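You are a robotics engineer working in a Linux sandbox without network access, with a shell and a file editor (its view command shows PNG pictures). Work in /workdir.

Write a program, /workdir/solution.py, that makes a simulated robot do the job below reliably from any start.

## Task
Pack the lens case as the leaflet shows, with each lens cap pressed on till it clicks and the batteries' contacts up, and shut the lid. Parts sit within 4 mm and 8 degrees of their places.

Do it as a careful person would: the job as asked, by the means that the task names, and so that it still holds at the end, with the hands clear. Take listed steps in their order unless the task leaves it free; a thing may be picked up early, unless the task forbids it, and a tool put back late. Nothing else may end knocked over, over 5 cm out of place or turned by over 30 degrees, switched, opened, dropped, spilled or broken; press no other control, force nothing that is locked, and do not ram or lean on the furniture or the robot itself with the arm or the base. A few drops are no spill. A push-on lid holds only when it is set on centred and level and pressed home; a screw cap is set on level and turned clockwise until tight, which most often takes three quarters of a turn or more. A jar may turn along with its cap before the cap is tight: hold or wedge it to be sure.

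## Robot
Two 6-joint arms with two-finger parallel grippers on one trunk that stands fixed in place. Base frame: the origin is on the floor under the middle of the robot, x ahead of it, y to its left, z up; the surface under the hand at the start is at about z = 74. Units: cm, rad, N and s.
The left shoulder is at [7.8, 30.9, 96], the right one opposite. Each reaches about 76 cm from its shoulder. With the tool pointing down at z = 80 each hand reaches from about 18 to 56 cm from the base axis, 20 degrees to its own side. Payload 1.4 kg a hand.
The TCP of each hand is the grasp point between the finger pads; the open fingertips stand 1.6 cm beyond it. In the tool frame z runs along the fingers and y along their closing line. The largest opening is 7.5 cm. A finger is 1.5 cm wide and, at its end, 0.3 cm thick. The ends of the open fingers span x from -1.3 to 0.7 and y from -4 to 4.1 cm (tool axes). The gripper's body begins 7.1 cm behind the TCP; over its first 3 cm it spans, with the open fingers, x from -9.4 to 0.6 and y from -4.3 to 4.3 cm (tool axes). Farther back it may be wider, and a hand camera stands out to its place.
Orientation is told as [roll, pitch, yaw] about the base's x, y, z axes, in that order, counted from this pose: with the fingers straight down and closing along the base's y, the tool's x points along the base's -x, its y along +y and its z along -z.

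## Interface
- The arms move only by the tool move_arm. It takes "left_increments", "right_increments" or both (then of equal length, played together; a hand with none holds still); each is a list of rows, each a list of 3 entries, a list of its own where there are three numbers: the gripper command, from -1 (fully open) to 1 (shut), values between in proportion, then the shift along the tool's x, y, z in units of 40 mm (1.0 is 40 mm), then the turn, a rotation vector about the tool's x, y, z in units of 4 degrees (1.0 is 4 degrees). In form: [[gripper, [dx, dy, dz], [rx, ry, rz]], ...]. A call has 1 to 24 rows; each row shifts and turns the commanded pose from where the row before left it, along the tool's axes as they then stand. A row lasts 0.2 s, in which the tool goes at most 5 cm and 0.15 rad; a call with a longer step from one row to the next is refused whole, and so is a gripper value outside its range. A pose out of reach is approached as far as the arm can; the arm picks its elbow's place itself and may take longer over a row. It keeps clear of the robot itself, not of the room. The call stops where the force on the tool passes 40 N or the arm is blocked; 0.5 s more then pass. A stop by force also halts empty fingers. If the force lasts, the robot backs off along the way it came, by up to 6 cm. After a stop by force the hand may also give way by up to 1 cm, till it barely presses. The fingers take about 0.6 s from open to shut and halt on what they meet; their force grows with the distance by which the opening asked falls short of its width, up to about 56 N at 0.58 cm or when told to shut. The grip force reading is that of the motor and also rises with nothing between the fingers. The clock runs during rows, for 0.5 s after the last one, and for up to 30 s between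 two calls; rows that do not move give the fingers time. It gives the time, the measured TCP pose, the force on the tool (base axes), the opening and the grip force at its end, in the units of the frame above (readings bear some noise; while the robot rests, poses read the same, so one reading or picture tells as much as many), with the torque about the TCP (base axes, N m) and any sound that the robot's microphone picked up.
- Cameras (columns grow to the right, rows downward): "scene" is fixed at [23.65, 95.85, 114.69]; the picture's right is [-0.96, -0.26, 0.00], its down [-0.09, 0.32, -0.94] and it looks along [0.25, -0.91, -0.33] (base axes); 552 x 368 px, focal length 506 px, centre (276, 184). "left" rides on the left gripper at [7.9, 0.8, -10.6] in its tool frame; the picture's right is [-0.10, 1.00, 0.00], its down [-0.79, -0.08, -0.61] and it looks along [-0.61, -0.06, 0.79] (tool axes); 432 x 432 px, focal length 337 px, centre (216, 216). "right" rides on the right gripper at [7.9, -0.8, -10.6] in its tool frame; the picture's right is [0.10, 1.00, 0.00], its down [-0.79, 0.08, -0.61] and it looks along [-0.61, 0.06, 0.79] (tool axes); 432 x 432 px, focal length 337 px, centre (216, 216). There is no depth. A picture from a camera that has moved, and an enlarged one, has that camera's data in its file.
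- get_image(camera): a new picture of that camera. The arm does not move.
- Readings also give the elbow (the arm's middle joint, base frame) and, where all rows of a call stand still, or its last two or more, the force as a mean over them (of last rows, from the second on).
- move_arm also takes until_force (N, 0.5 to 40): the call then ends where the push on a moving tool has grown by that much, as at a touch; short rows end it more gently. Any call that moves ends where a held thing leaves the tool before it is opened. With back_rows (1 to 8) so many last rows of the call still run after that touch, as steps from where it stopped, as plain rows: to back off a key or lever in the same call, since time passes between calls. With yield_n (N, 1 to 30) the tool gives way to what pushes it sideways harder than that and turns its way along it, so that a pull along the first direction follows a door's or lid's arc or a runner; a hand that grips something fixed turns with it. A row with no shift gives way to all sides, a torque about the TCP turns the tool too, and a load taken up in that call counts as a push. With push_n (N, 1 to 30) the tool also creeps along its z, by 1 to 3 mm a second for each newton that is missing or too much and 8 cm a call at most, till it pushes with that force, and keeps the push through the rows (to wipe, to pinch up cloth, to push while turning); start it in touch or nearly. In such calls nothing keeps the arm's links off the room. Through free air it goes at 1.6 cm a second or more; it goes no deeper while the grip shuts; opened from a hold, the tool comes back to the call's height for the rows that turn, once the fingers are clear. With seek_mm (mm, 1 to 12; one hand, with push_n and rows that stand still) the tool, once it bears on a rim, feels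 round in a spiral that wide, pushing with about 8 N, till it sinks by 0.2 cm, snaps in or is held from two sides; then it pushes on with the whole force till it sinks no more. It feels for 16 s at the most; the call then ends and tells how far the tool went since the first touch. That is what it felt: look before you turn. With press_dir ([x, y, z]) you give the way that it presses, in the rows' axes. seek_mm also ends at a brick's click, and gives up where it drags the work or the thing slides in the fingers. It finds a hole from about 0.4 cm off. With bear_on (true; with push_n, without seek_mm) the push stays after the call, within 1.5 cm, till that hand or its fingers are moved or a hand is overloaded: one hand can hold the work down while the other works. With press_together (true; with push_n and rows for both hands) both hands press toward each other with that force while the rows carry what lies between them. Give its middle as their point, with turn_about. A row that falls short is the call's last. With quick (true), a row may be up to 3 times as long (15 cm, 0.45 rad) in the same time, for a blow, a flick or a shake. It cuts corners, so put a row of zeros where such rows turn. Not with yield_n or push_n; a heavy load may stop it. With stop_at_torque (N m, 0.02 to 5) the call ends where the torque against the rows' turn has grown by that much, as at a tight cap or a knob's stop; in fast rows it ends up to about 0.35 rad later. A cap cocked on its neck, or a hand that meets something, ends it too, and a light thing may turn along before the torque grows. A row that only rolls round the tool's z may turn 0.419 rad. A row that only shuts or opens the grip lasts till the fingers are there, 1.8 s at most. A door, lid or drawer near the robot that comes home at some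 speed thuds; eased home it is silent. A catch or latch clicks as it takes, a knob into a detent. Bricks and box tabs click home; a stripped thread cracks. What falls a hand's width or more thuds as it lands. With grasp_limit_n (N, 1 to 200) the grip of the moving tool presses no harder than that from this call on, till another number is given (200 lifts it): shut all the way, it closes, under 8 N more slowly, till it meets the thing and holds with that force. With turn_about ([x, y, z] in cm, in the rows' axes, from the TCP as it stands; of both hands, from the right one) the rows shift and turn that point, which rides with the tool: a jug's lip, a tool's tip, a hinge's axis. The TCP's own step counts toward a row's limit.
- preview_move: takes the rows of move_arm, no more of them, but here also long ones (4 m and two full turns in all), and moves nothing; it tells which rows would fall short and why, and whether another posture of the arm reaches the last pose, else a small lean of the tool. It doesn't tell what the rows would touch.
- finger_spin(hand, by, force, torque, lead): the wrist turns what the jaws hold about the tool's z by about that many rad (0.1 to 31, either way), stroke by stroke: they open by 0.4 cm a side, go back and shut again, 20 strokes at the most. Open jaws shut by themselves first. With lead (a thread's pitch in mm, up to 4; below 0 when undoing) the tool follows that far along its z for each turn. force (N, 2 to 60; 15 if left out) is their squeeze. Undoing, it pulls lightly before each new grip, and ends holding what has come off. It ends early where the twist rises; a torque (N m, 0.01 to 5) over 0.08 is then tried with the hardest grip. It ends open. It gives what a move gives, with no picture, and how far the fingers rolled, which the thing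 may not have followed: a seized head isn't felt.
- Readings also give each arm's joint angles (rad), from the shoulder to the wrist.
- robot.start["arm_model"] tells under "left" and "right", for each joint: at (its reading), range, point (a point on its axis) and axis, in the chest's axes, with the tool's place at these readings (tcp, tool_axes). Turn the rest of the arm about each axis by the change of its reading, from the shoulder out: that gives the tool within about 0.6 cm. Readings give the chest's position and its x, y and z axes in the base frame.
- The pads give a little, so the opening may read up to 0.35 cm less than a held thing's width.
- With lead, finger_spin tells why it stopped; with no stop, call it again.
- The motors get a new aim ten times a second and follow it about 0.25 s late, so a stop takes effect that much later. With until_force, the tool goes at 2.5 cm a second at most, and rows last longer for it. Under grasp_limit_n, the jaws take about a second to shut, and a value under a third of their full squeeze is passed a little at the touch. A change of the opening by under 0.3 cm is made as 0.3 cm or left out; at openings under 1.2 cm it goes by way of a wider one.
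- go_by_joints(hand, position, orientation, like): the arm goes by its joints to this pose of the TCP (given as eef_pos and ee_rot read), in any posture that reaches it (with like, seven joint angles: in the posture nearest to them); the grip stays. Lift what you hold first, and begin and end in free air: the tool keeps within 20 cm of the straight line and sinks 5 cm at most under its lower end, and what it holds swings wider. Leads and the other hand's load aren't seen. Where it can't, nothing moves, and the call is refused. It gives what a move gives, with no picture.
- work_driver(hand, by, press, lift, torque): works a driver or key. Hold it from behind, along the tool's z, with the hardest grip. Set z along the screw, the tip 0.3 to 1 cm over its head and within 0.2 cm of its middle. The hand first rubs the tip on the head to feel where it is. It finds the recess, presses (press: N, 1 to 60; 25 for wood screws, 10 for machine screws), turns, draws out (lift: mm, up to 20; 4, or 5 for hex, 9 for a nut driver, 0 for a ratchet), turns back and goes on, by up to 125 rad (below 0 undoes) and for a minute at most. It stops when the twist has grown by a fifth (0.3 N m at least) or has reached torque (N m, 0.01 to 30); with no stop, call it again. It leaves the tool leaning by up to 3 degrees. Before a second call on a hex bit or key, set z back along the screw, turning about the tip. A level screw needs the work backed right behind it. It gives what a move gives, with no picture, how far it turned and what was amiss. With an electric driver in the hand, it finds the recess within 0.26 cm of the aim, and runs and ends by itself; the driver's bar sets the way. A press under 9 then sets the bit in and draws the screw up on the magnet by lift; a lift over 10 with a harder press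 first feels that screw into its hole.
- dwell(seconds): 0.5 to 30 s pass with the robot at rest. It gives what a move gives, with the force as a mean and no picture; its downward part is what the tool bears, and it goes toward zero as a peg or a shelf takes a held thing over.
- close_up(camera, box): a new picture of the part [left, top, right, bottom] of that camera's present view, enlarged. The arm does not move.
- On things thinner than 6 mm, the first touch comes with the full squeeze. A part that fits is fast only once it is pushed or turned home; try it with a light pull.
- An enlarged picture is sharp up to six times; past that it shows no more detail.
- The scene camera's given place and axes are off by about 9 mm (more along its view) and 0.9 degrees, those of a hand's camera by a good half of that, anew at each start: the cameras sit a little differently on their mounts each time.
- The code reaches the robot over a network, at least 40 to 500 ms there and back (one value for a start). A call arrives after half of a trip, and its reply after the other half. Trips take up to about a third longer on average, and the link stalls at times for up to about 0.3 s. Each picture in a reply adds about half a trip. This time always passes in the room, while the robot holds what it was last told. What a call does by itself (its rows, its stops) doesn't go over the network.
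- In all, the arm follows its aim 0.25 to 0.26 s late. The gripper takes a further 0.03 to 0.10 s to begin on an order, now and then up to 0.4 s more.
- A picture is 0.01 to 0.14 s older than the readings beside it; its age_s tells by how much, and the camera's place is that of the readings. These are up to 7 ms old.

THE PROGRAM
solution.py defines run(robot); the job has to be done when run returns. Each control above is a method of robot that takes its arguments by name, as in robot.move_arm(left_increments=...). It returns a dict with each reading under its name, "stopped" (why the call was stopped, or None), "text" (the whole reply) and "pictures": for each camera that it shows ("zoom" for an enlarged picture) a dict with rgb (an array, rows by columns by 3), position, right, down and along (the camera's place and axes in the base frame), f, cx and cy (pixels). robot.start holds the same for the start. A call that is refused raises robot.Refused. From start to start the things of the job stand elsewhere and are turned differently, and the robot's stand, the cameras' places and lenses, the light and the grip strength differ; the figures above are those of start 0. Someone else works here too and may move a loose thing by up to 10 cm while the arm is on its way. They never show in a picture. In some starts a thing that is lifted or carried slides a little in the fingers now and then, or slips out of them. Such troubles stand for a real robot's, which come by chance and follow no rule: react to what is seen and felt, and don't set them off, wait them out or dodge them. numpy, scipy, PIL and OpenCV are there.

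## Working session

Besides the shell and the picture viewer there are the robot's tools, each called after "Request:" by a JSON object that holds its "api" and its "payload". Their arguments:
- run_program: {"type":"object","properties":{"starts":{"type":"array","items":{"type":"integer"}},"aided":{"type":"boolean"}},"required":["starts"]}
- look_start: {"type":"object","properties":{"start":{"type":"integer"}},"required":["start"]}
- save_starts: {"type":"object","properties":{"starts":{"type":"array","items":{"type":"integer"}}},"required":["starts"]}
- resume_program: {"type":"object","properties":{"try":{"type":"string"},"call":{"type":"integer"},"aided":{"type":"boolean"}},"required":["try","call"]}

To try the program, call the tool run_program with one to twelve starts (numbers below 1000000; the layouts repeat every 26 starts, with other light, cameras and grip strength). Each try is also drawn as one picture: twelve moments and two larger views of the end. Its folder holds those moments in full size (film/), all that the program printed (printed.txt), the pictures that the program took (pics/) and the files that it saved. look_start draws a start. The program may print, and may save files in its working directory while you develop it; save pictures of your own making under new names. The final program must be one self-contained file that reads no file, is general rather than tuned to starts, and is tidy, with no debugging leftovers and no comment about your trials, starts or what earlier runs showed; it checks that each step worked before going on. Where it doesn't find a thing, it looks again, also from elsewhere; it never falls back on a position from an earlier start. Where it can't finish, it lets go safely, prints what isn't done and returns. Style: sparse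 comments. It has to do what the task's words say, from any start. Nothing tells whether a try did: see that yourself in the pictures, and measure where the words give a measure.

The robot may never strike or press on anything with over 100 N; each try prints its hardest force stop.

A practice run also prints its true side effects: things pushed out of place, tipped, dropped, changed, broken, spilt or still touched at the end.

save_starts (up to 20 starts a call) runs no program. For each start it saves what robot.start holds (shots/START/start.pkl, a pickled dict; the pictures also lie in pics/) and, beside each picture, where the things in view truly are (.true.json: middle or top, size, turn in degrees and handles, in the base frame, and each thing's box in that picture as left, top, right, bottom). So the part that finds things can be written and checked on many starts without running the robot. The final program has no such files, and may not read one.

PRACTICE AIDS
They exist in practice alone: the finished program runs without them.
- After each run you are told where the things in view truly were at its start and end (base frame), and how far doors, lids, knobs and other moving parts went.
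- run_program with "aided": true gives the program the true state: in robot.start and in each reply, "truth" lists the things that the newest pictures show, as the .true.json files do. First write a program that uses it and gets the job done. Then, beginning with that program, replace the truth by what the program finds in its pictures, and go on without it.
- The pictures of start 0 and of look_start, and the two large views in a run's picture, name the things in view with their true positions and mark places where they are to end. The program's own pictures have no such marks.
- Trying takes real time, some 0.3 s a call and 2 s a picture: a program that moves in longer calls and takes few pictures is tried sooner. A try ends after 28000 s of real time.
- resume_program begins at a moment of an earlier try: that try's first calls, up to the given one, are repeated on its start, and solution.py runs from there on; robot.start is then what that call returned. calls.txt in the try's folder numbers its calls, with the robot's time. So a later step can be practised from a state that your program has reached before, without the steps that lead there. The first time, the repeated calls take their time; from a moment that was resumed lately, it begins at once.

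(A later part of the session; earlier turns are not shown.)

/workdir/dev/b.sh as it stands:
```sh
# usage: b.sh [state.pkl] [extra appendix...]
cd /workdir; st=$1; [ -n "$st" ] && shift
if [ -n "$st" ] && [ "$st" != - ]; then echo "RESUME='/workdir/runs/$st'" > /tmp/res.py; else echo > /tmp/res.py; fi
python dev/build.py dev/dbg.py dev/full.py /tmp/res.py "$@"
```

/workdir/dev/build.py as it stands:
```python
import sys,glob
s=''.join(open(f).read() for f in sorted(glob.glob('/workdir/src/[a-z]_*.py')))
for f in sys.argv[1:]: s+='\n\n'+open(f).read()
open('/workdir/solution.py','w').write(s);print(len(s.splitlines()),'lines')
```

Request:
{"api": "run_program", "payload": {"starts": [120,121,122,123,124,125,126,127,128,129,130,131]}}

```text
start 120: the program ran to its end; ended at 739 s after 400 calls; force stops 0; side effects: none; picture: runs/062_start120/film.png
truly, at the start (base frame, cm): lens case middle [38.8, -2.3, 75.9], turned -104.0 degrees; red-ringed lens middle [27.8, 24.4, 76.4], turned 178.0 degrees; yellow-ringed lens middle [35.0, 34.2, 76.6], turned -160.0 degrees; green-ringed lens middle [25.9, 35.7, 76.7], turned 19.0 degrees; white-ringed lens middle [39.0, 20.0, 76.9], turned 9.0 degrees; orange filter middle [43.6, 27.4, 77.1], turned -92.0 degrees; blue filter middle [43.9, 35.8, 77.1], turned -92.0 degrees; grey filter middle [43.8, 31.6, 77.1], turned -92.0 degrees; camera battery middle [35.6, -24.8, 76.6], turned -180.0 degrees; yellow lens cap middle [54.6, -30.7, 74.7], turned 176.0 degrees; green lens cap middle [29.3, -41.4, 74.7], turned -11.0 degrees; white lens cap middle [26.0, -28.7, 74.7], turned -28.0 degrees; lens case lid middle [54.2, -6.2, 85.5], turned to 108.0 degrees (shut 0.0, open 108.0); filter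 rack middle [43.8, 31.6, 75.0], turned -92.0 degrees
truly, at the end (base frame, cm): lens case middle [38.8, -2.3, 75.9], turned -104.0 degrees; red-ringed lens middle [46.6, 6.7, 77.2], turned 128.0 degrees; green-ringed lens middle [43.2, -7.5, 77.5], turned -156.0 degrees; white-ringed lens middle [41.4, -14.6, 77.7], turned -23.0 degrees; orange filter middle [39.2, 9.4, 77.3], turned -104.0 degrees; blue filter middle [38.2, 5.5, 77.3], turned -104.0 degrees; grey filter middle [37.3, 1.6, 77.3], turned -104.0 degrees; camera battery middle [35.2, -5.0, 77.4], turned -104.0 degrees; red lens cap middle [46.6, 6.7, 79.2], turned -25.0 degrees; yellow lens cap middle [44.9, -0.4, 79.6], turned -126.0 degrees; green lens cap middle [43.2, -7.5, 79.9], turned 101.0 degrees; white lens cap middle [41.4, -14.6, 80.2], turned 103.0 degrees; filter rack middle [43.8, 31.6, 75.0], turned -92.0 degrees
truly, parts that move: lens case lid turns from 0 (shut) to 108 (open) degrees: 108 at the start, -0 to 108 on the way, -0 at the end
The case is packed and shut.

start 121: the program ran to its end; ended at 998 s after 539 calls; force stops 0; side effects: none; picture: runs/062_start121/film.png
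truly, at the start (base frame, cm): lens case middle [47.9, 6.6, 75.9], turned 13.0 degrees; red-ringed lens middle [52.5, 51.3, 76.4], turned 87.0 degrees; yellow-ringed lens middle [32.0, 38.6, 76.6], turned 73.0 degrees; green-ringed lens middle [42.3, 24.0, 76.7], turned -1.0 degrees; white-ringed lens middle [48.6, 41.7, 76.9], turned 18.0 degrees; orange filter middle [58.6, 30.0, 77.1], turned -81.0 degrees; blue filter middle [57.3, 38.3, 77.1], turned -81.0 degrees; grey filter middle [58.0, 34.1, 77.1], turned -81.0 degrees; camera battery middle [55.3, -16.4, 76.6], turned -127.0 degrees; camera battery middle [48.9, -13.0, 76.6], turned -147.0 degrees; red lens cap middle [56.0, -27.4, 74.7], turned -2.0 degrees; yellow lens cap middle [39.9, -13.6, 74.7], turned -59.0 degrees; green lens cap middle [45.4, -26.4, 74.7], turned -27.0 degrees; white lens cap middle [33.5, -23.3, 74.7], turned -110.0 degrees; lens case lid middle [44.4, 22.1, 85.5], turned to 108.0 degrees (shut 0.0, open 108.0); filter rack middle [58.0, 34.1, 75.0], turned -81.0 degrees
truly, at the end (base frame, cm): lens case middle [44.6, 5.3, 75.9], turned 15.0 degrees; red-ringed lens middle [32.8, 7.8, 77.2], turned 48.0 degrees; yellow-ringed lens middle [40.0, 9.7, 77.4], turned 33.0 degrees; orange filter middle [34.2, -0.2, 77.3], turned -165.0 degrees; blue filter middle [38.0, 0.9, 77.3], turned -165.0 degrees; grey filter middle [41.8, 2.0, 77.3], turned -165.0 degrees; camera battery middle [55.3, 5.5, 77.4], turned -165.0 degrees; camera battery middle [48.8, 3.6, 77.4], turned -166.0 degrees; red lens cap middle [32.8, 7.8, 79.2], turned -24.0 degrees; yellow lens cap middle [40.0, 9.7, 79.6], turned -62.0 degrees
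truly, parts that move: lens case lid turns from 0 (shut) to 108 (open) degrees: 108 at the start, -0 to 108 on the way, -0 at the end
the white cap is not where it was thought to be
The case is packed and shut.

start 122: the program ran to its end; ended at 1130 s after 519 calls; force stops 0; side effects: none; picture: runs/062_start122/film.png
truly, at the start (base frame, cm): lens case middle [44.7, -8.2, 75.9], turned 180.0 degrees; red-ringed lens middle [38.6, 24.4, 76.4], turned -122.0 degrees; yellow-ringed lens middle [41.8, 13.1, 76.6], turned -30.0 degrees; white-ringed lens middle [53.8, 29.4, 76.9], turned -4.0 degrees; orange filter middle [55.7, 14.3, 77.1], turned -86.0 degrees; blue filter middle [55.1, 22.7, 77.1], turned -86.0 degrees; grey filter middle [55.4, 18.5, 77.1], turned -86.0 degrees; camera battery middle [29.0, -25.8, 76.6], turned -120.0 degrees; camera battery middle [55.7, -26.8, 76.6], turned -121.0 degrees; red lens cap middle [32.3, -37.6, 74.7], turned 64.0 degrees; yellow lens cap middle [65.9, -48.7, 74.7], turned 176.0 degrees; green lens cap middle [48.2, -40.2, 74.7], turned -167.0 degrees; white lens cap middle [64.5, -33.2, 74.7], turned -80.0 degrees; lens case lid middle [44.7, -24.0, 85.5], turned to 108.0 degrees (shut 0.0, open 108.0); filter rack middle [55.4, 18.5, 75.0], turned -86.0 degrees
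truly, at the end (base frame, cm): lens case middle [44.8, -8.2, 75.9], turned 180.0 degrees; yellow-ringed lens middle [48.1, -13.7, 77.4], turned -65.0 degrees; green-ringed lens middle [40.8, -13.6, 77.5], turned 41.0 degrees; white-ringed lens middle [33.5, -13.6, 77.7], turned -40.0 degrees; camera battery middle [41.2, -5.3, 77.4], turned 180.0 degrees; camera battery middle [34.4, -5.3, 77.4], turned 180.0 degrees; yellow lens cap middle [48.1, -13.7, 79.6], turned 140.0 degrees; green lens cap middle [40.8, -13.6, 79.9], turned -150.0 degrees; white lens cap middle [33.5, -13.6, 80.2], turned -63.0 degrees
truly, parts that move: lens case lid turns from 0 (shut) to 108 (open) degrees: 108 at the start, -0 to 108 on the way, -0 at the end
The case is packed and shut.

start 123: the program ran to its end; ended at 1043 s after 581 calls; force stops 0; side effects: none; picture: runs/062_start123/film.png
truly, at the start (base frame, cm): lens case middle [39.1, -1.7, 75.9], turned -96.0 degrees; red-ringed lens middle [40.5, 24.0, 76.4], turned -159.0 degrees; yellow-ringed lens middle [32.1, 24.3, 76.6], turned 109.0 degrees; green-ringed lens middle [48.8, 27.5, 76.7], turned -178.0 degrees; white-ringed lens middle [58.4, 38.4, 76.9], turned -144.0 degrees; orange filter middle [57.6, 21.8, 77.1], turned -97.0 degrees; blue filter middle [58.6, 30.1, 77.1], turned -97.0 degrees; grey filter middle [58.1, 26.0, 77.1], turned -97.0 degrees; camera battery middle [36.0, -22.4, 76.6], turned 58.0 degrees; camera battery middle [38.8, -31.6, 76.6], turned -41.0 degrees; red lens cap middle [67.1, -20.6, 74.7], turned -122.0 degrees; yellow lens cap middle [50.7, -27.0, 74.7], turned 14.0 degrees; green lens cap middle [36.2, -38.8, 74.7], turned -105.0 degrees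; lens case lid middle [54.9, -3.5, 85.5], turned to 108.0 degrees (shut 0.0, open 108.0); filter rack middle [58.1, 26.0, 75.0], turned -97.0 degrees
truly, at the end (base frame, cm): lens case middle [39.1, -1.8, 75.9], turned -96.0 degrees; red-ringed lens middle [45.7, 8.2, 77.2], turned 119.0 degrees; yellow-ringed lens middle [44.8, 1.0, 77.4], turned 48.0 degrees; green-ringed lens middle [44.1, -6.3, 77.5], turned 103.0 degrees; white-ringed lens middle [43.3, -13.4, 77.7], turned 155.0 degrees; orange filter middle [37.9, 10.0, 77.3], turned -96.0 degrees; blue filter middle [37.4, 6.0, 77.3], turned -96.0 degrees; grey filter middle [37.0, 2.0, 77.3], turned -96.0 degrees; camera battery middle [35.2, -11.7, 77.4], turned 84.0 degrees; red lens cap middle [45.7, 8.2, 79.2], turned -109.0 degrees; yellow lens cap middle [44.8, 1.0, 79.6], turned 98.0 degrees; green lens cap middle [44.1, -6.3, 79.9], turned 32.0 degrees; white lens cap middle [43.3, -13.4, 80.2], turned 65.0 degrees
truly, parts that move: lens case lid turns from 0 (shut) to 108 (open) degrees: 108 at the start, -0 to 108 on the way, -0 at the end
the red lens has slipped out
The case is packed and shut.

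start 124: the program ran to its end; ended at 947 s after 509 calls; force stops 0; side effects: none; picture: runs/062_start124/film.png
truly, at the start (base frame, cm): lens case middle [58.8, -6.1, 75.9], turned -17.0 degrees; red-ringed lens middle [42.6, 21.3, 76.4], turned 71.0 degrees; yellow-ringed lens middle [57.5, 42.1, 76.6], turned 55.0 degrees; green-ringed lens middle [35.4, 29.7, 76.7], turned 165.0 degrees; white-ringed lens middle [36.6, 40.4, 76.9], turned -1.0 degrees; orange filter middle [55.6, 21.0, 77.1], turned -93.0 degrees; blue filter middle [56.1, 29.4, 77.1], turned -93.0 degrees; grey filter middle [55.9, 25.2, 77.1], turned -93.0 degrees; camera battery middle [55.6, -30.9, 76.6], turned 13.0 degrees; camera battery middle [37.3, -21.1, 76.6], turned 116.0 degrees; red lens cap middle [37.4, -28.8, 74.7], turned 12.0 degrees; yellow lens cap middle [60.4, -37.9, 74.7], turned 96.0 degrees; green lens cap middle [44.9, -37.9, 74.7], turned 117.0 degrees; white lens cap middle [45.9, -28.1, 74.7], turned 36.0 degrees; filter rack middle [55.9, 25.2, 75.0], turned -93.0 degrees; lens case lid middle [63.5, 9.0, 85.5], turned to 108.0 degrees (shut 0.0, open 108.0)
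truly, at the end (base frame, cm): lens case middle [55.1, -5.7, 75.9], turned -14.0 degrees; camera battery middle [57.9, -9.3, 77.4], turned -14.0 degrees; camera battery middle [64.5, -10.9, 77.4], turned 165.0 degrees
truly, parts that move: lens case lid turns from 0 (shut) to 108 (open) degrees: 108 at the start, -0 to 108 on the way, -0 at the end
The case is packed and shut.

start 125: the program ran to its end; ended at 964 s after 522 calls; force stops 0; side effects: none; picture: runs/062_start125/film.png
truly, at the start (base frame, cm): lens case middle [46.0, 0.4, 75.9], turned -77.0 degrees; red-ringed lens middle [39.7, 25.0, 76.4], turned -169.0 degrees; yellow-ringed lens middle [27.2, 15.2, 76.6], turned 140.0 degrees; green-ringed lens middle [48.1, 32.1, 76.7], turned -166.0 degrees; white-ringed lens middle [32.0, 29.1, 76.9], turned -151.0 degrees; orange filter middle [57.4, 28.3, 77.1], turned -92.0 degrees; blue filter middle [57.7, 36.7, 77.1], turned -92.0 degrees; grey filter middle [57.6, 32.5, 77.1], turned -92.0 degrees; camera battery middle [32.4, -26.6, 76.6], turned 109.0 degrees; camera battery middle [30.9, -34.9, 76.6], turned 39.0 degrees; red lens cap middle [47.7, -29.3, 74.7], turned -60.0 degrees; yellow lens cap middle [56.7, -35.7, 74.7], turned -118.0 degrees; green lens cap middle [39.0, -26.5, 74.7], turned 36.0 degrees; filter rack middle [57.6, 32.5, 75.0], turned -92.0 degrees
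truly, at the end (base frame, cm): lens case middle [43.2, 1.6, 75.9], turned -86.0 degrees; camera battery middle [40.6, -2.0, 77.4], turned 94.0 degrees
truly, parts that move: lens case lid turns from 0 (shut) to 108 (open) degrees: 108 at the start, -0 to 108 on the way, -0 at the end
The case is packed and shut.

start 126: the program ran to its end; ended at 947 s after 506 calls; force stops 0; side effects: none; picture: runs/062_start126/film.png
truly, at the start (base frame, cm): lens case middle [38.1, 0.0, 75.9], turned -90.0 degrees; red-ringed lens middle [30.7, 25.0, 76.4], turned -84.0 degrees; yellow-ringed lens middle [50.8, 41.0, 76.6], turned 71.0 degrees; green-ringed lens middle [35.1, 42.7, 76.7], turned -130.0 degrees; white-ringed lens middle [30.1, 34.7, 76.9], turned -120.0 degrees; orange filter middle [47.4, 24.5, 77.1], turned -111.0 degrees; blue filter middle [50.4, 32.4, 77.1], turned -111.0 degrees; grey filter middle [48.9, 28.5, 77.1], turned -111.0 degrees; camera battery middle [58.7, -30.3, 76.6], turned 54.0 degrees; camera battery middle [46.2, -25.8, 76.6], turned -128.0 degrees; red lens cap middle [27.2, -23.6, 74.7], turned -163.0 degrees; yellow lens cap middle [53.9, -21.9, 74.7], turned 44.0 degrees; green lens cap middle [35.4, -23.4, 74.7], turned 60.0 degrees; white lens cap middle [56.2, 1.3, 74.7], turned -64.0 degrees; lens case lid middle [54.0, -0.1, 85.5], turned to 108.0 degrees (shut 0.0, open 108.0); filter rack middle [48.9, 28.5, 75.0], turned -111.0 degrees
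truly, at the end (base frame, cm): lens case middle [35.8, 1.0, 75.9], turned -96.0 degrees; camera battery middle [32.7, -2.2, 77.4], turned 84.0 degrees; filter rack middle [48.9, 28.5, 75.0], turned -111.0 degrees
truly, parts that move: lens case lid turns from 0 (shut) to 108 (open) degrees: 108 at the start, -0 to 108 on the way, -0 at the end
The case is packed and shut.

start 127: the program ran to its end; ended at 1325 s after 667 calls; force stops 0; side effects: none; picture: runs/062_start127/film.png
truly, at the start (base frame, cm): lens case middle [65.5, 4.4, 75.9], turned 82.0 degrees; red-ringed lens middle [31.4, 30.2, 76.4], turned 152.0 degrees; yellow-ringed lens middle [46.0, 46.0, 76.6], turned -173.0 degrees; green-ringed lens middle [42.8, 23.2, 76.7], turned 34.0 degrees; white-ringed lens middle [26.7, 19.3, 76.9], turned 121.0 degrees; orange filter middle [52.2, 27.2, 77.1], turned -118.0 degrees; blue filter middle [56.1, 34.6, 77.1], turned -118.0 degrees; grey filter middle [54.2, 30.9, 77.1], turned -118.0 degrees; camera battery middle [42.8, -26.7, 76.6], turned -68.0 degrees; red lens cap middle [60.3, -31.8, 74.7], turned -117.0 degrees; yellow lens cap middle [44.7, 6.9, 74.7], turned 88.0 degrees; green lens cap middle [36.4, -16.7, 74.7], turned 141.0 degrees; white lens cap middle [52.7, -21.1, 74.7], turned 60.0 degrees; lens case lid middle [49.7, 6.6, 85.5], turned to 108.0 degrees (shut 0.0, open 108.0); filter rack middle [54.2, 30.9, 75.0], turned -118.0 degrees
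truly, at the end (base frame, cm): lens case middle [53.3, 6.6, 75.9], turned 107.0 degrees; camera battery middle [55.0, 10.9, 77.4], turned -73.0 degrees
truly, parts that move: lens case lid turns from 0 (shut) to 108 (open) degrees: 108 at the start, -0 to 108 on the way, -0 at the end
the case does not slide
no way for the left arm
the battery is not where it was thought to be
The case is packed and shut.

start 128: the program ran to its end; ended at 955 s after 471 calls; force stops 0; side effects: none; picture: runs/062_start128/film.png
truly, at the start (base frame, cm): lens case middle [35.9, -2.4, 75.9], turned -84.0 degrees; red-ringed lens middle [34.4, 40.3, 76.4], turned -127.0 degrees; yellow-ringed lens middle [29.7, 32.0, 76.6], turned 171.0 degrees; green-ringed lens middle [44.1, 46.6, 76.7], turned 139.0 degrees; white-ringed lens middle [25.1, 21.3, 76.9], turned -176.0 degrees; orange filter middle [50.5, 21.1, 77.1], turned -69.0 degrees; blue filter middle [47.5, 28.9, 77.1], turned -69.0 degrees; grey filter middle [49.0, 25.0, 77.1], turned -69.0 degrees; camera battery middle [45.7, -33.9, 76.6], turned 131.0 degrees; camera battery middle [39.7, -26.7, 76.6], turned -119.0 degrees; yellow lens cap middle [64.6, 7.1, 74.7], turned -84.0 degrees; green lens cap middle [36.4, -46.0, 74.7], turned -163.0 degrees; white lens cap middle [32.1, -38.4, 74.7], turned 38.0 degrees; lens case lid middle [51.7, -0.8, 85.5], turned to 108.0 degrees (shut 0.0, open 108.0); filter rack middle [49.0, 25.0, 75.0], turned -69.0 degrees
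truly, at the end (base frame, cm): lens case middle [34.5, -1.9, 75.9], turned -89.0 degrees; red-ringed lens middle [39.7, 8.9, 77.2], turned 122.0 degrees; green-ringed lens middle [39.9, -5.6, 77.5], turned 51.0 degrees; white-ringed lens middle [40.1, -12.9, 77.7], turned 149.0 degrees; orange filter middle [31.8, 9.6, 77.3], turned -88.0 degrees; blue filter middle [31.7, 5.5, 77.3], turned -88.0 degrees; grey filter middle [31.8, 1.6, 77.3], turned -89.0 degrees; camera battery middle [31.8, -5.5, 77.4], turned -89.0 degrees; red lens cap middle [39.7, 8.9, 79.2], turned 102.0 degrees; yellow lens cap middle [39.9, 1.7, 79.6], turned -64.0 degrees; green lens cap middle [39.9, -5.6, 79.9], turned -54.0 degrees; white lens cap middle [40.1, -12.9, 80.2], turned 146.0 degrees
truly, parts that move: lens case lid turns from 0 (shut) to 108 (open) degrees: 108 at the start, -0 to 108 on the way, -0 at the end
The case is packed and shut.

start 129: the program ran to its end; ended at 1193 s after 640 calls; force stops 0; side effects: none; picture: runs/062_start129/film.png
truly, at the start (base frame, cm): lens case middle [41.3, -13.3, 75.9], turned -78.0 degrees; red-ringed lens middle [32.8, 31.4, 76.4], turned -117.0 degrees; yellow-ringed lens middle [37.5, 13.2, 76.6], turned 90.0 degrees; green-ringed lens middle [52.6, 32.6, 76.7], turned 97.0 degrees; white-ringed lens middle [60.7, -4.6, 76.9], turned 96.0 degrees; orange filter middle [49.8, 15.9, 77.1], turned -118.0 degrees; blue filter middle [53.8, 23.3, 77.1], turned -118.0 degrees; grey filter middle [51.8, 19.6, 77.1], turned -118.0 degrees; camera battery middle [29.3, -34.4, 76.6], turned -106.0 degrees; camera battery middle [37.5, -35.6, 76.6], turned 64.0 degrees; red lens cap middle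 [50.6, -50.4, 74.7], turned 158.0 degrees; yellow lens cap middle [32.5, -44.4, 74.7], turned 174.0 degrees; green lens cap middle [63.9, -32.7, 74.7], turned 10.0 degrees; white lens cap middle [61.3, -14.6, 74.7], turned -16.0 degrees; filter rack middle [51.8, 19.6, 75.0], turned -118.0 degrees; lens case lid middle [56.8, -9.9, 85.5], turned to 108.0 degrees (shut 0.0, open 108.0)
truly, at the end (base frame, cm): lens case middle [37.4, -13.4, 75.9], turned -88.0 degrees; red-ringed lens middle [42.6, -2.5, 77.2], turned 154.0 degrees; yellow-ringed lens middle [42.8, -9.9, 77.4], turned 38.0 degrees; green-ringed lens middle [42.9, -17.2, 77.5], turned 46.0 degrees; white-ringed lens middle [43.2, -24.4, 77.7], turned 99.0 degrees; orange filter middle [34.4, -2.0, 77.3], turned -88.0 degrees; blue filter middle [34.6, -6.0, 77.3], turned -88.0 degrees; grey filter middle [34.8, -10.1, 77.3], turned -88.0 degrees; camera battery middle [34.8, -17.0, 77.4], turned -88.0 degrees; red lens cap middle [42.6, -2.5, 79.2], turned 16.0 degrees; yellow lens cap middle [42.8, -9.9, 79.6], turned -58.0 degrees; green lens cap middle [42.9, -17.2, 79.9], turned -79.0 degrees; white lens cap middle [43.2, -24.4, 80.2], turned 78.0 degrees; lens case lid middle [38.6, -13.4, 80.9], turned to -0.0 degrees (shut 0.0, open 108.0)
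truly, parts that move: lens case lid turns from 0 (shut) to 108 (open) degrees: 108 at the start, -0 to 108 on the way, -0 at the end
The case is packed and shut.

start 130: the program ran to its end; ended at 1231 s after 660 calls; force stops 0; side effects: none; picture: runs/062_start130/film.png
truly, at the start (base frame, cm): lens case middle [34.4, -3.1, 75.9], turned -90.0 degrees; red-ringed lens middle [36.9, 20.3, 76.4], turned 43.0 degrees; yellow-ringed lens middle [46.4, 35.8, 76.6], turned 146.0 degrees; green-ringed lens middle [58.6, 9.1, 76.7], turned 87.0 degrees; white-ringed lens middle [35.4, 31.4, 76.9], turned 76.0 degrees; orange filter middle [53.9, 16.2, 77.1], turned -80.0 degrees; blue filter middle [52.5, 24.5, 77.1], turned -80.0 degrees; grey filter middle [53.2, 20.4, 77.1], turned -80.0 degrees; camera battery middle [30.3, -32.7, 76.6], turned 4.0 degrees; camera battery middle [36.5, -28.0, 76.6], turned -14.0 degrees; red lens cap middle [30.6, -43.9, 74.7], turned -62.0 degrees; green lens cap middle [45.1, -40.7, 74.7], turned -172.0 degrees; white lens cap middle [59.1, -17.1, 74.7], turned 5.0 degrees; lens case lid middle [50.3, -3.0, 85.5], turned to 108.0 degrees (shut 0.0, open 108.0); filter rack middle [53.2, 20.4, 75.0], turned -80.0 degrees
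truly, at the end (base frame, cm): lens case middle [32.9, -1.9, 75.9], turned -95.0 degrees; camera battery middle [29.1, -11.8, 77.4], turned 84.0 degrees
truly, parts that move: lens case lid turns from 0 (shut) to 108 (open) degrees: 108 at the start, -0 to 108 on the way, -0 at the end
the green lens is not where it was thought to be
the white lens has slipped out
the battery does not go in
The case is packed and shut.

start 131: the program ran to its end; ended at 810 s after 485 calls; force stops 0; side effects: none; picture: runs/062_start131/film.png
truly, at the start (base frame, cm): lens case middle [37.3, -1.8, 75.9], turned -91.0 degrees; red-ringed lens middle [38.0, 41.4, 76.4], turned 81.0 degrees; yellow-ringed lens middle [32.2, 21.2, 76.6], turned -107.0 degrees; green-ringed lens middle [28.7, 31.8, 76.7], turned -151.0 degrees; orange filter middle [52.9, 21.8, 77.1], turned -92.0 degrees; blue filter middle [53.1, 30.2, 77.1], turned -92.0 degrees; grey filter middle [53.0, 26.0, 77.1], turned -92.0 degrees; camera battery middle [28.4, -21.7, 76.6], turned -39.0 degrees; camera battery middle [38.3, -40.8, 76.6], turned 59.0 degrees; red lens cap middle [36.0, -23.8, 74.7], turned 172.0 degrees; yellow lens cap middle [48.1, -36.1, 74.7], turned 155.0 degrees; green lens cap middle [27.8, -47.9, 74.7], turned -144.0 degrees; white lens cap middle [27.8, -34.6, 74.7], turned 15.0 degrees; lens case lid middle [53.2, -2.1, 85.5], turned to 108.0 degrees (shut 0.0, open 108.0); filter rack middle [53.0, 26.0, 75.0], turned -92.0 degrees
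truly, at the end (base frame, cm): lens case middle [37.3, -1.8, 75.9], turned -91.0 degrees; red-ringed lens middle [42.9, 8.8, 77.2], turned -30.0 degrees; yellow-ringed lens middle [42.9, 1.5, 77.4], turned -180.0 degrees; green-ringed lens middle [42.6, -5.8, 77.5], turned -171.0 degrees; white-ringed lens middle [42.4, -13.1, 77.7], turned 28.0 degrees; orange filter middle [34.9, 9.8, 77.3], turned -91.0 degrees; blue filter middle [35.0, 5.8, 77.3], turned -91.0 degrees; grey filter middle [34.7, 1.7, 77.3], turned -91.0 degrees; camera battery middle [34.5, -5.1, 77.4], turned -91.0 degrees; red lens cap middle [42.9, 8.8, 79.2], turned -136.0 degrees; yellow lens cap middle [42.9, 1.5, 79.6], turned -80.0 degrees; green lens cap middle [42.6, -5.8, 79.9], turned -21.0 degrees; white lens cap middle [42.4, -13.1, 80.2], turned 68.0 degrees
truly, parts that move: lens case lid turns from 0 (shut) to 108 (open) degrees: 108 at the start, -0 to 108 on the way, -0 at the end
The case is packed and shut.
```

```bash
cd /workdir; ls runs/062_start130 runs/062_start130/film; ls runs/062_start130/pics | tail -12; tail -30 runs/062_start130/calls.txt | cut -c1-200; grep -c snap runs/062_start1*/calls.txt
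```

```text
runs/062_start130:
calls.txt
film
film.png
pics
printed.txt
solution.py

runs/062_start130/film:
00_0s.png
01_38s.png
02_65s.png
03_149s.png
04_210s.png
05_298s.png
06_375s.png
07_531s.png
08_740s.png
09_964s.png
10_1069s.png
11_1231s.png
686_right.json
686_right.png
687_zoom.json
687_zoom.png
689_right.json
689_right.png
690_zoom.json
690_zoom.png
700_zoom.json
700_zoom.png
711_left.json
711_left.png
631 1173.9 s move_arm
632 1174.0 s close_up
633 1178.8 s move_arm
634 1178.9 s get_image
635 1179.2 s close_up
636 1181.3 s move_arm
637 1181.4 s get_image
638 1181.7 s close_up
639 1183.6 s move_arm
640 1184.4 s move_arm
641 1185.3 s move_arm
642 1187.9 s move_arm
643 1190.2 s move_arm
644 1191.2 s move_arm
645 1192.5 s move_arm
646 1194.2 s move_arm
647 1194.3 s close_up
648 1198.1 s move_arm
649 1199.5 s move_arm
650 1203.2 s move_arm
651 1205.1 s move_arm
652 1206.7 s move_arm
653 1212.5 s move_arm
654 1216.4 s move_arm
655 1219.8 s move_arm
656 1222.1 s move_arm
657 1225.0 s move_arm
658 1225.1 s get_image
659 1229.3 s move_arm
660 1230.6 s move_arm
runs/062_start120/calls.txt:0
runs/062_start121/calls.txt:0
runs/062_start122/calls.txt:0
runs/062_start123/calls.txt:0
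runs/062_start124/calls.txt:0
runs/062_start125/calls.txt:0
runs/062_start126/calls.txt:0
runs/062_start127/calls.txt:0
runs/062_start128/calls.txt:0
runs/062_start129/calls.txt:0
runs/062_start130/calls.txt:0
runs/062_start131/calls.txt:0
```

View /workdir/runs/062_start130/film.png

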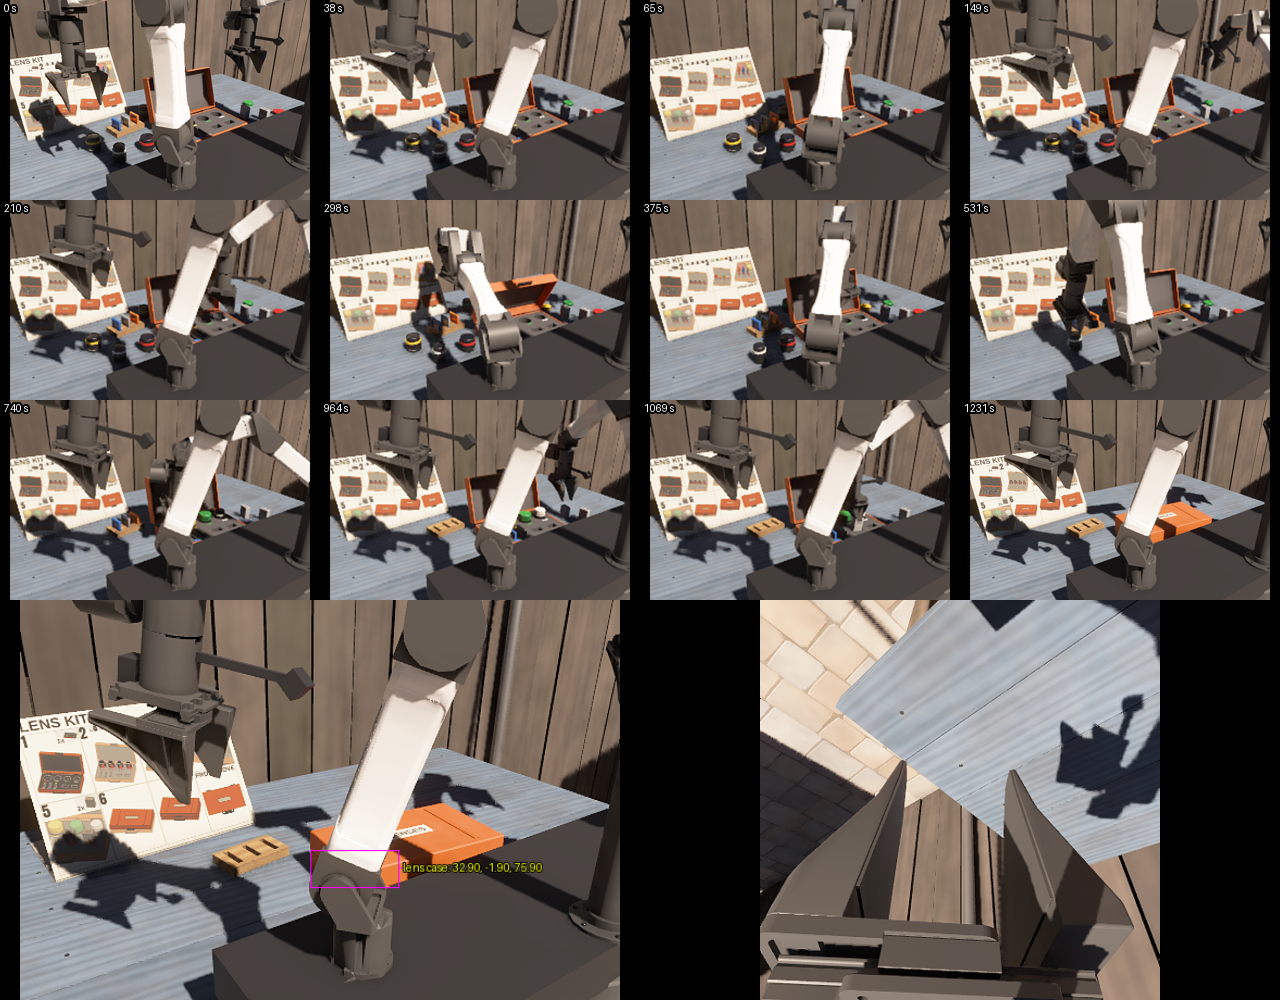

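```bash
cd /workdir; cat > dev/last.py <<'E'
import sys,glob,cv2,numpy as np
rows=[]
for d in sys.argv[1:]:
    F=sorted(glob.glob(f'/workdir/runs/{d}/pics/*.png'),key=lambda f:int(f.split('/')[-1].split('_')[0]))
    z=max(i for i,f in enumerate(F) if 'zoom' in f);W=[f for f in F[:z] if 'zoom' not in f]
    I=[cv2.resize((255*(cv2.imread(f)/255.)**.75).astype(np.uint8),(300,300),interpolation=cv2.INTER_AREA) for f in (W[-2],F[z],F[-1])]
    cv2.putText(I[0],d[-3:],(4,292),0,0.7,(0,255,255),2);rows.append(np.hstack(I))
rows+=[rows[0]*0]*(len(rows)%2)
cv2.imwrite('/workdir/view/a.png',np.vstack([np.hstack(rows[i:i+2]) for i in range(0,len(rows),2)]))
E
python dev/last.py 062_start12{0,1,2,3,4,5,6,7,8,9} 062_start13{0,1}
```

```text
(no output)
```

View /workdir/view/a.png

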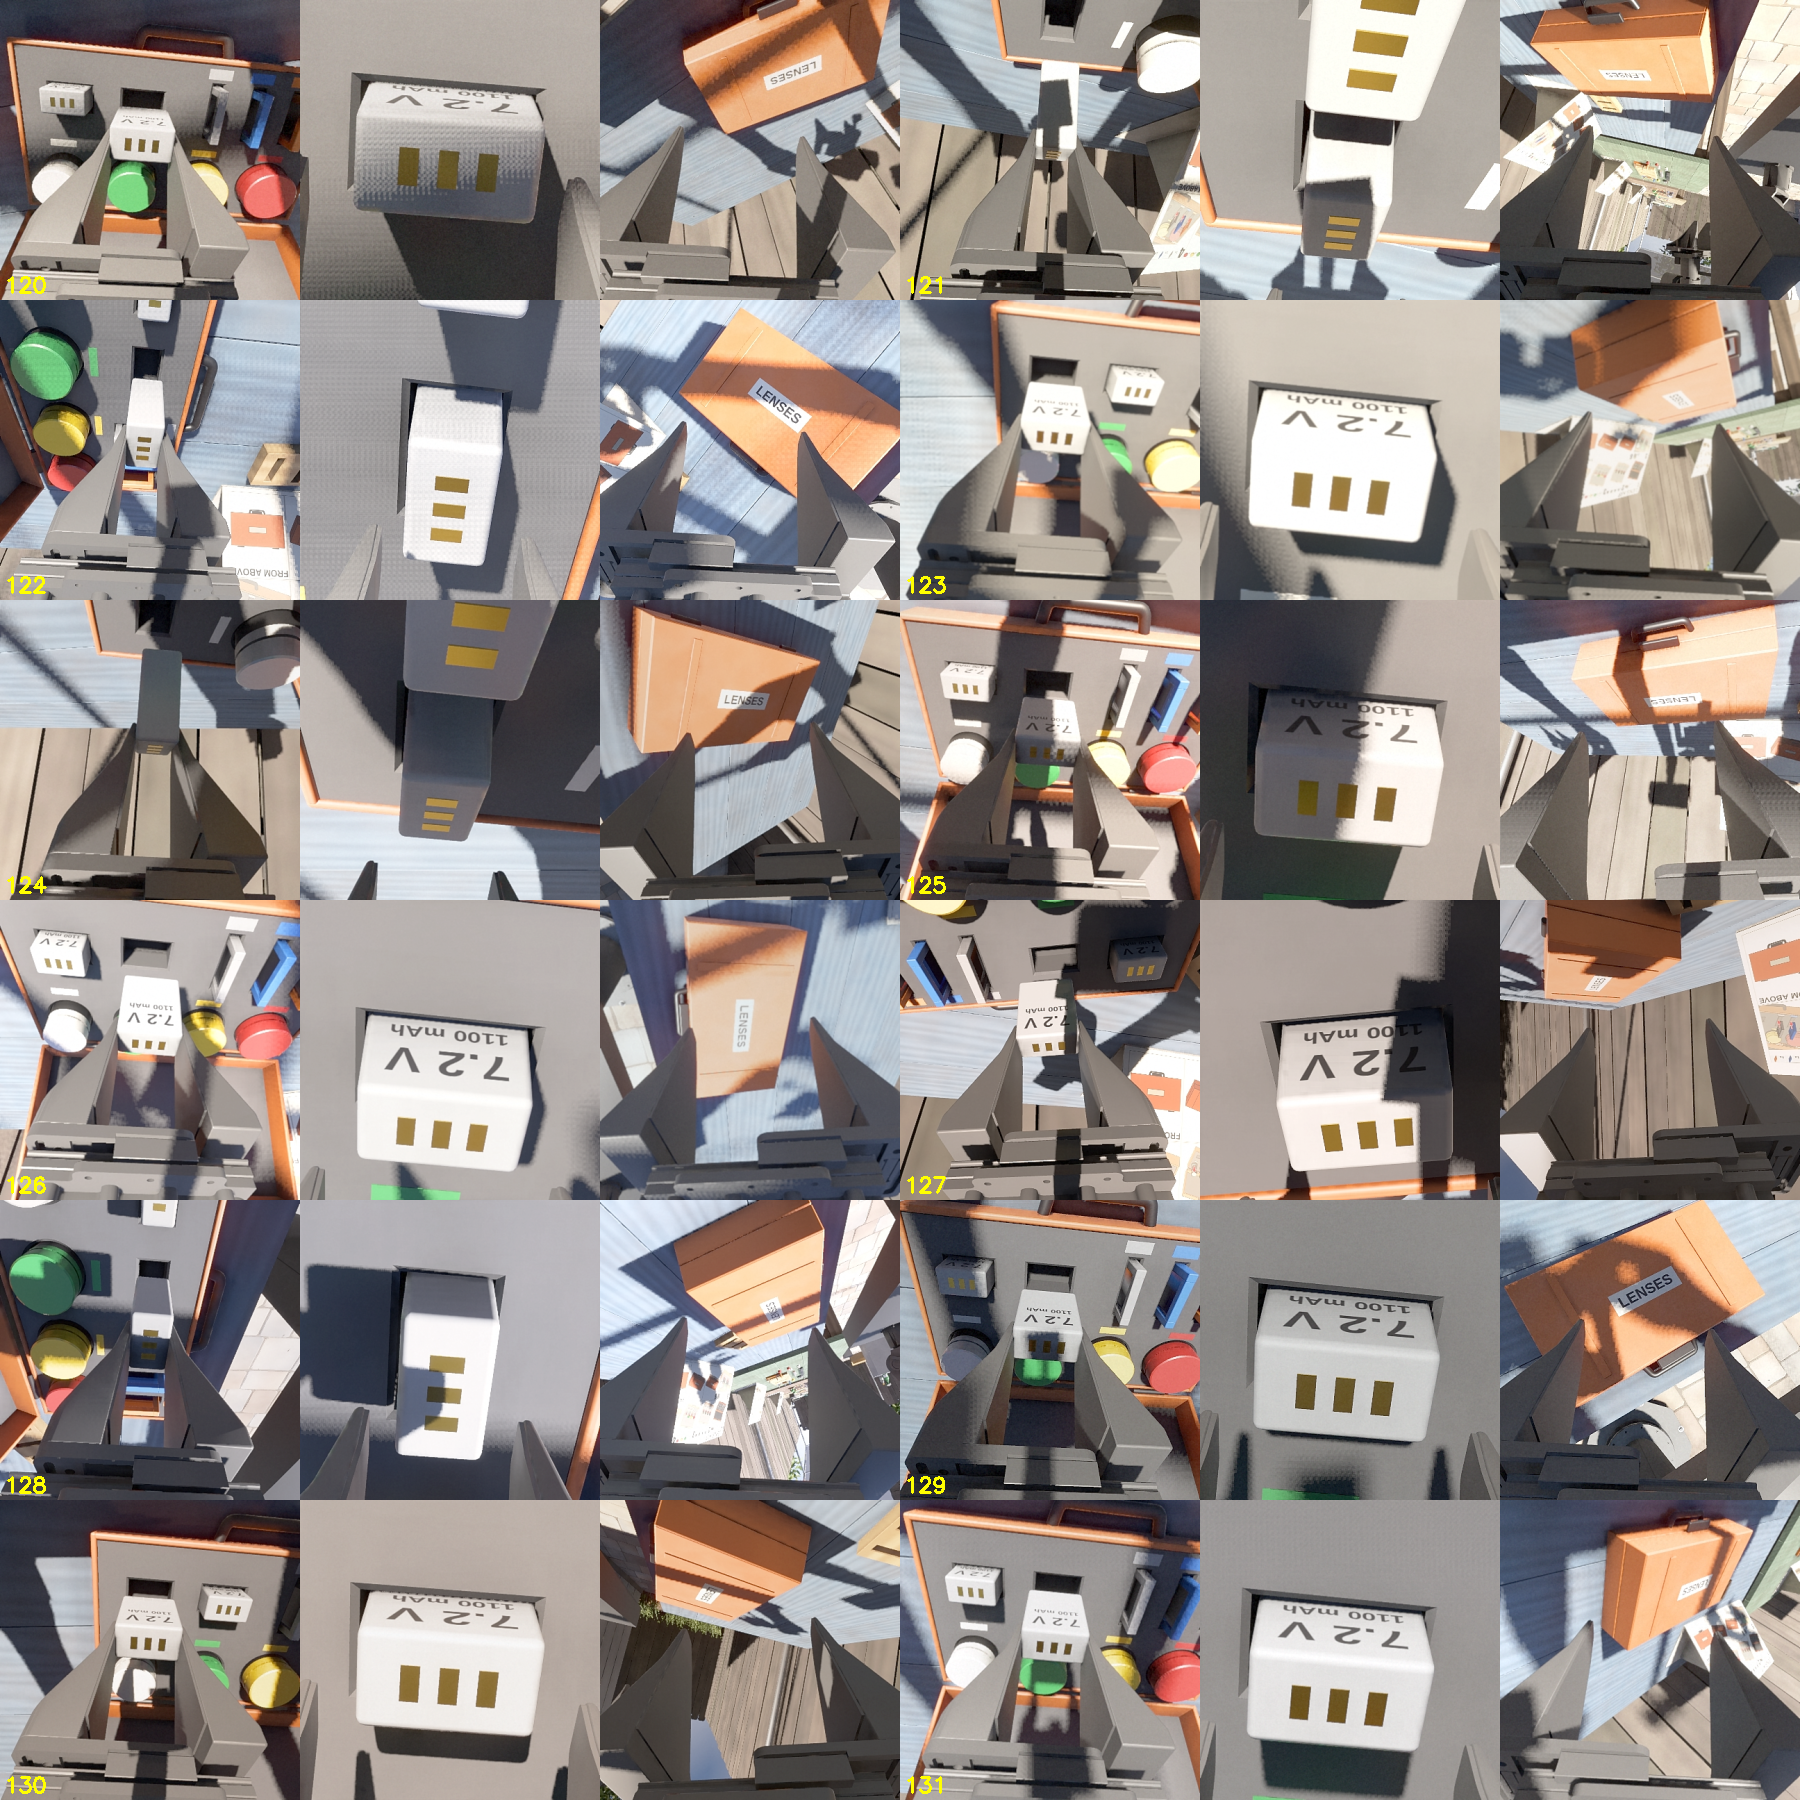

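```bash
cd /workdir; cp solution.py /workdir/dev/final_062.py; bash dev/b.sh; cat dev/chk.py
```

```text
2733 lines
from lib import *
import os
def tname(t): return {'lens':f'{t.colour}-ringed lens','cap':f'{t.colour} lens cap','battery':'camera battery','filter':f'{t.colour} filter'}[t.kind]
for d in sorted(glob.glob(f'/workdir/runs/{sys.argv[1]}*')):
    if not os.path.exists(d+'/truth.jsonl'): continue
    parts=make_parts();last={};case=None;c0=None;lid=None
    for l in open(d+'/truth.jsonl'):
        n,t,x=json.loads(l)
        for o in x:
            if o['name']=='lens case': case=flat(*o['centre'][:2],o['yaw']*DEG,FOAM)@shift(y=1.3);c0=case if c0 is None else c0
            if o['name']=='lens case lid': lid=o['now']
        if case is None: continue
        for k,p in enumerate(parts):
            seat=p.seats()[k-11 if p.kind=='battery' else 0]
            c=[(inv(case@seat)@flat(*o['centre'][:2],o['yaw']*DEG,o['centre'][2]-p.size[2]/2),o['tilt']) for o in x if o['name']==tname(p)]
            c=[e for e in c if p.kind!='battery' or norm(e[0][:2,3])<3]
            if c: last[k]=c[0]
    bad=[];mx=np.zeros(4)
    for k,p in enumerate(parts):
        if k not in last: bad.append(p.name+' unseen');continue
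        P,tilt=last[k];e=np.array([norm(P[:2,3]),abs(P[2,3]),abs(wrap(yaw_of(P),np.pi)/DEG) if p.period else 0,tilt])
        mx=np.maximum(mx,e)
        if (e>[.36,.2,6,5]).any(): bad.append(f'{p.name} {e.round(2)}')
    print(os.path.basename(d),'max xy,z,yaw,tilt',mx.round(2),'lid',lid,'case moved',round(norm((case-c0)[:2,3]),1),round(wrap(yaw_of(case)-yaw_of(c0))/DEG),bad)
```

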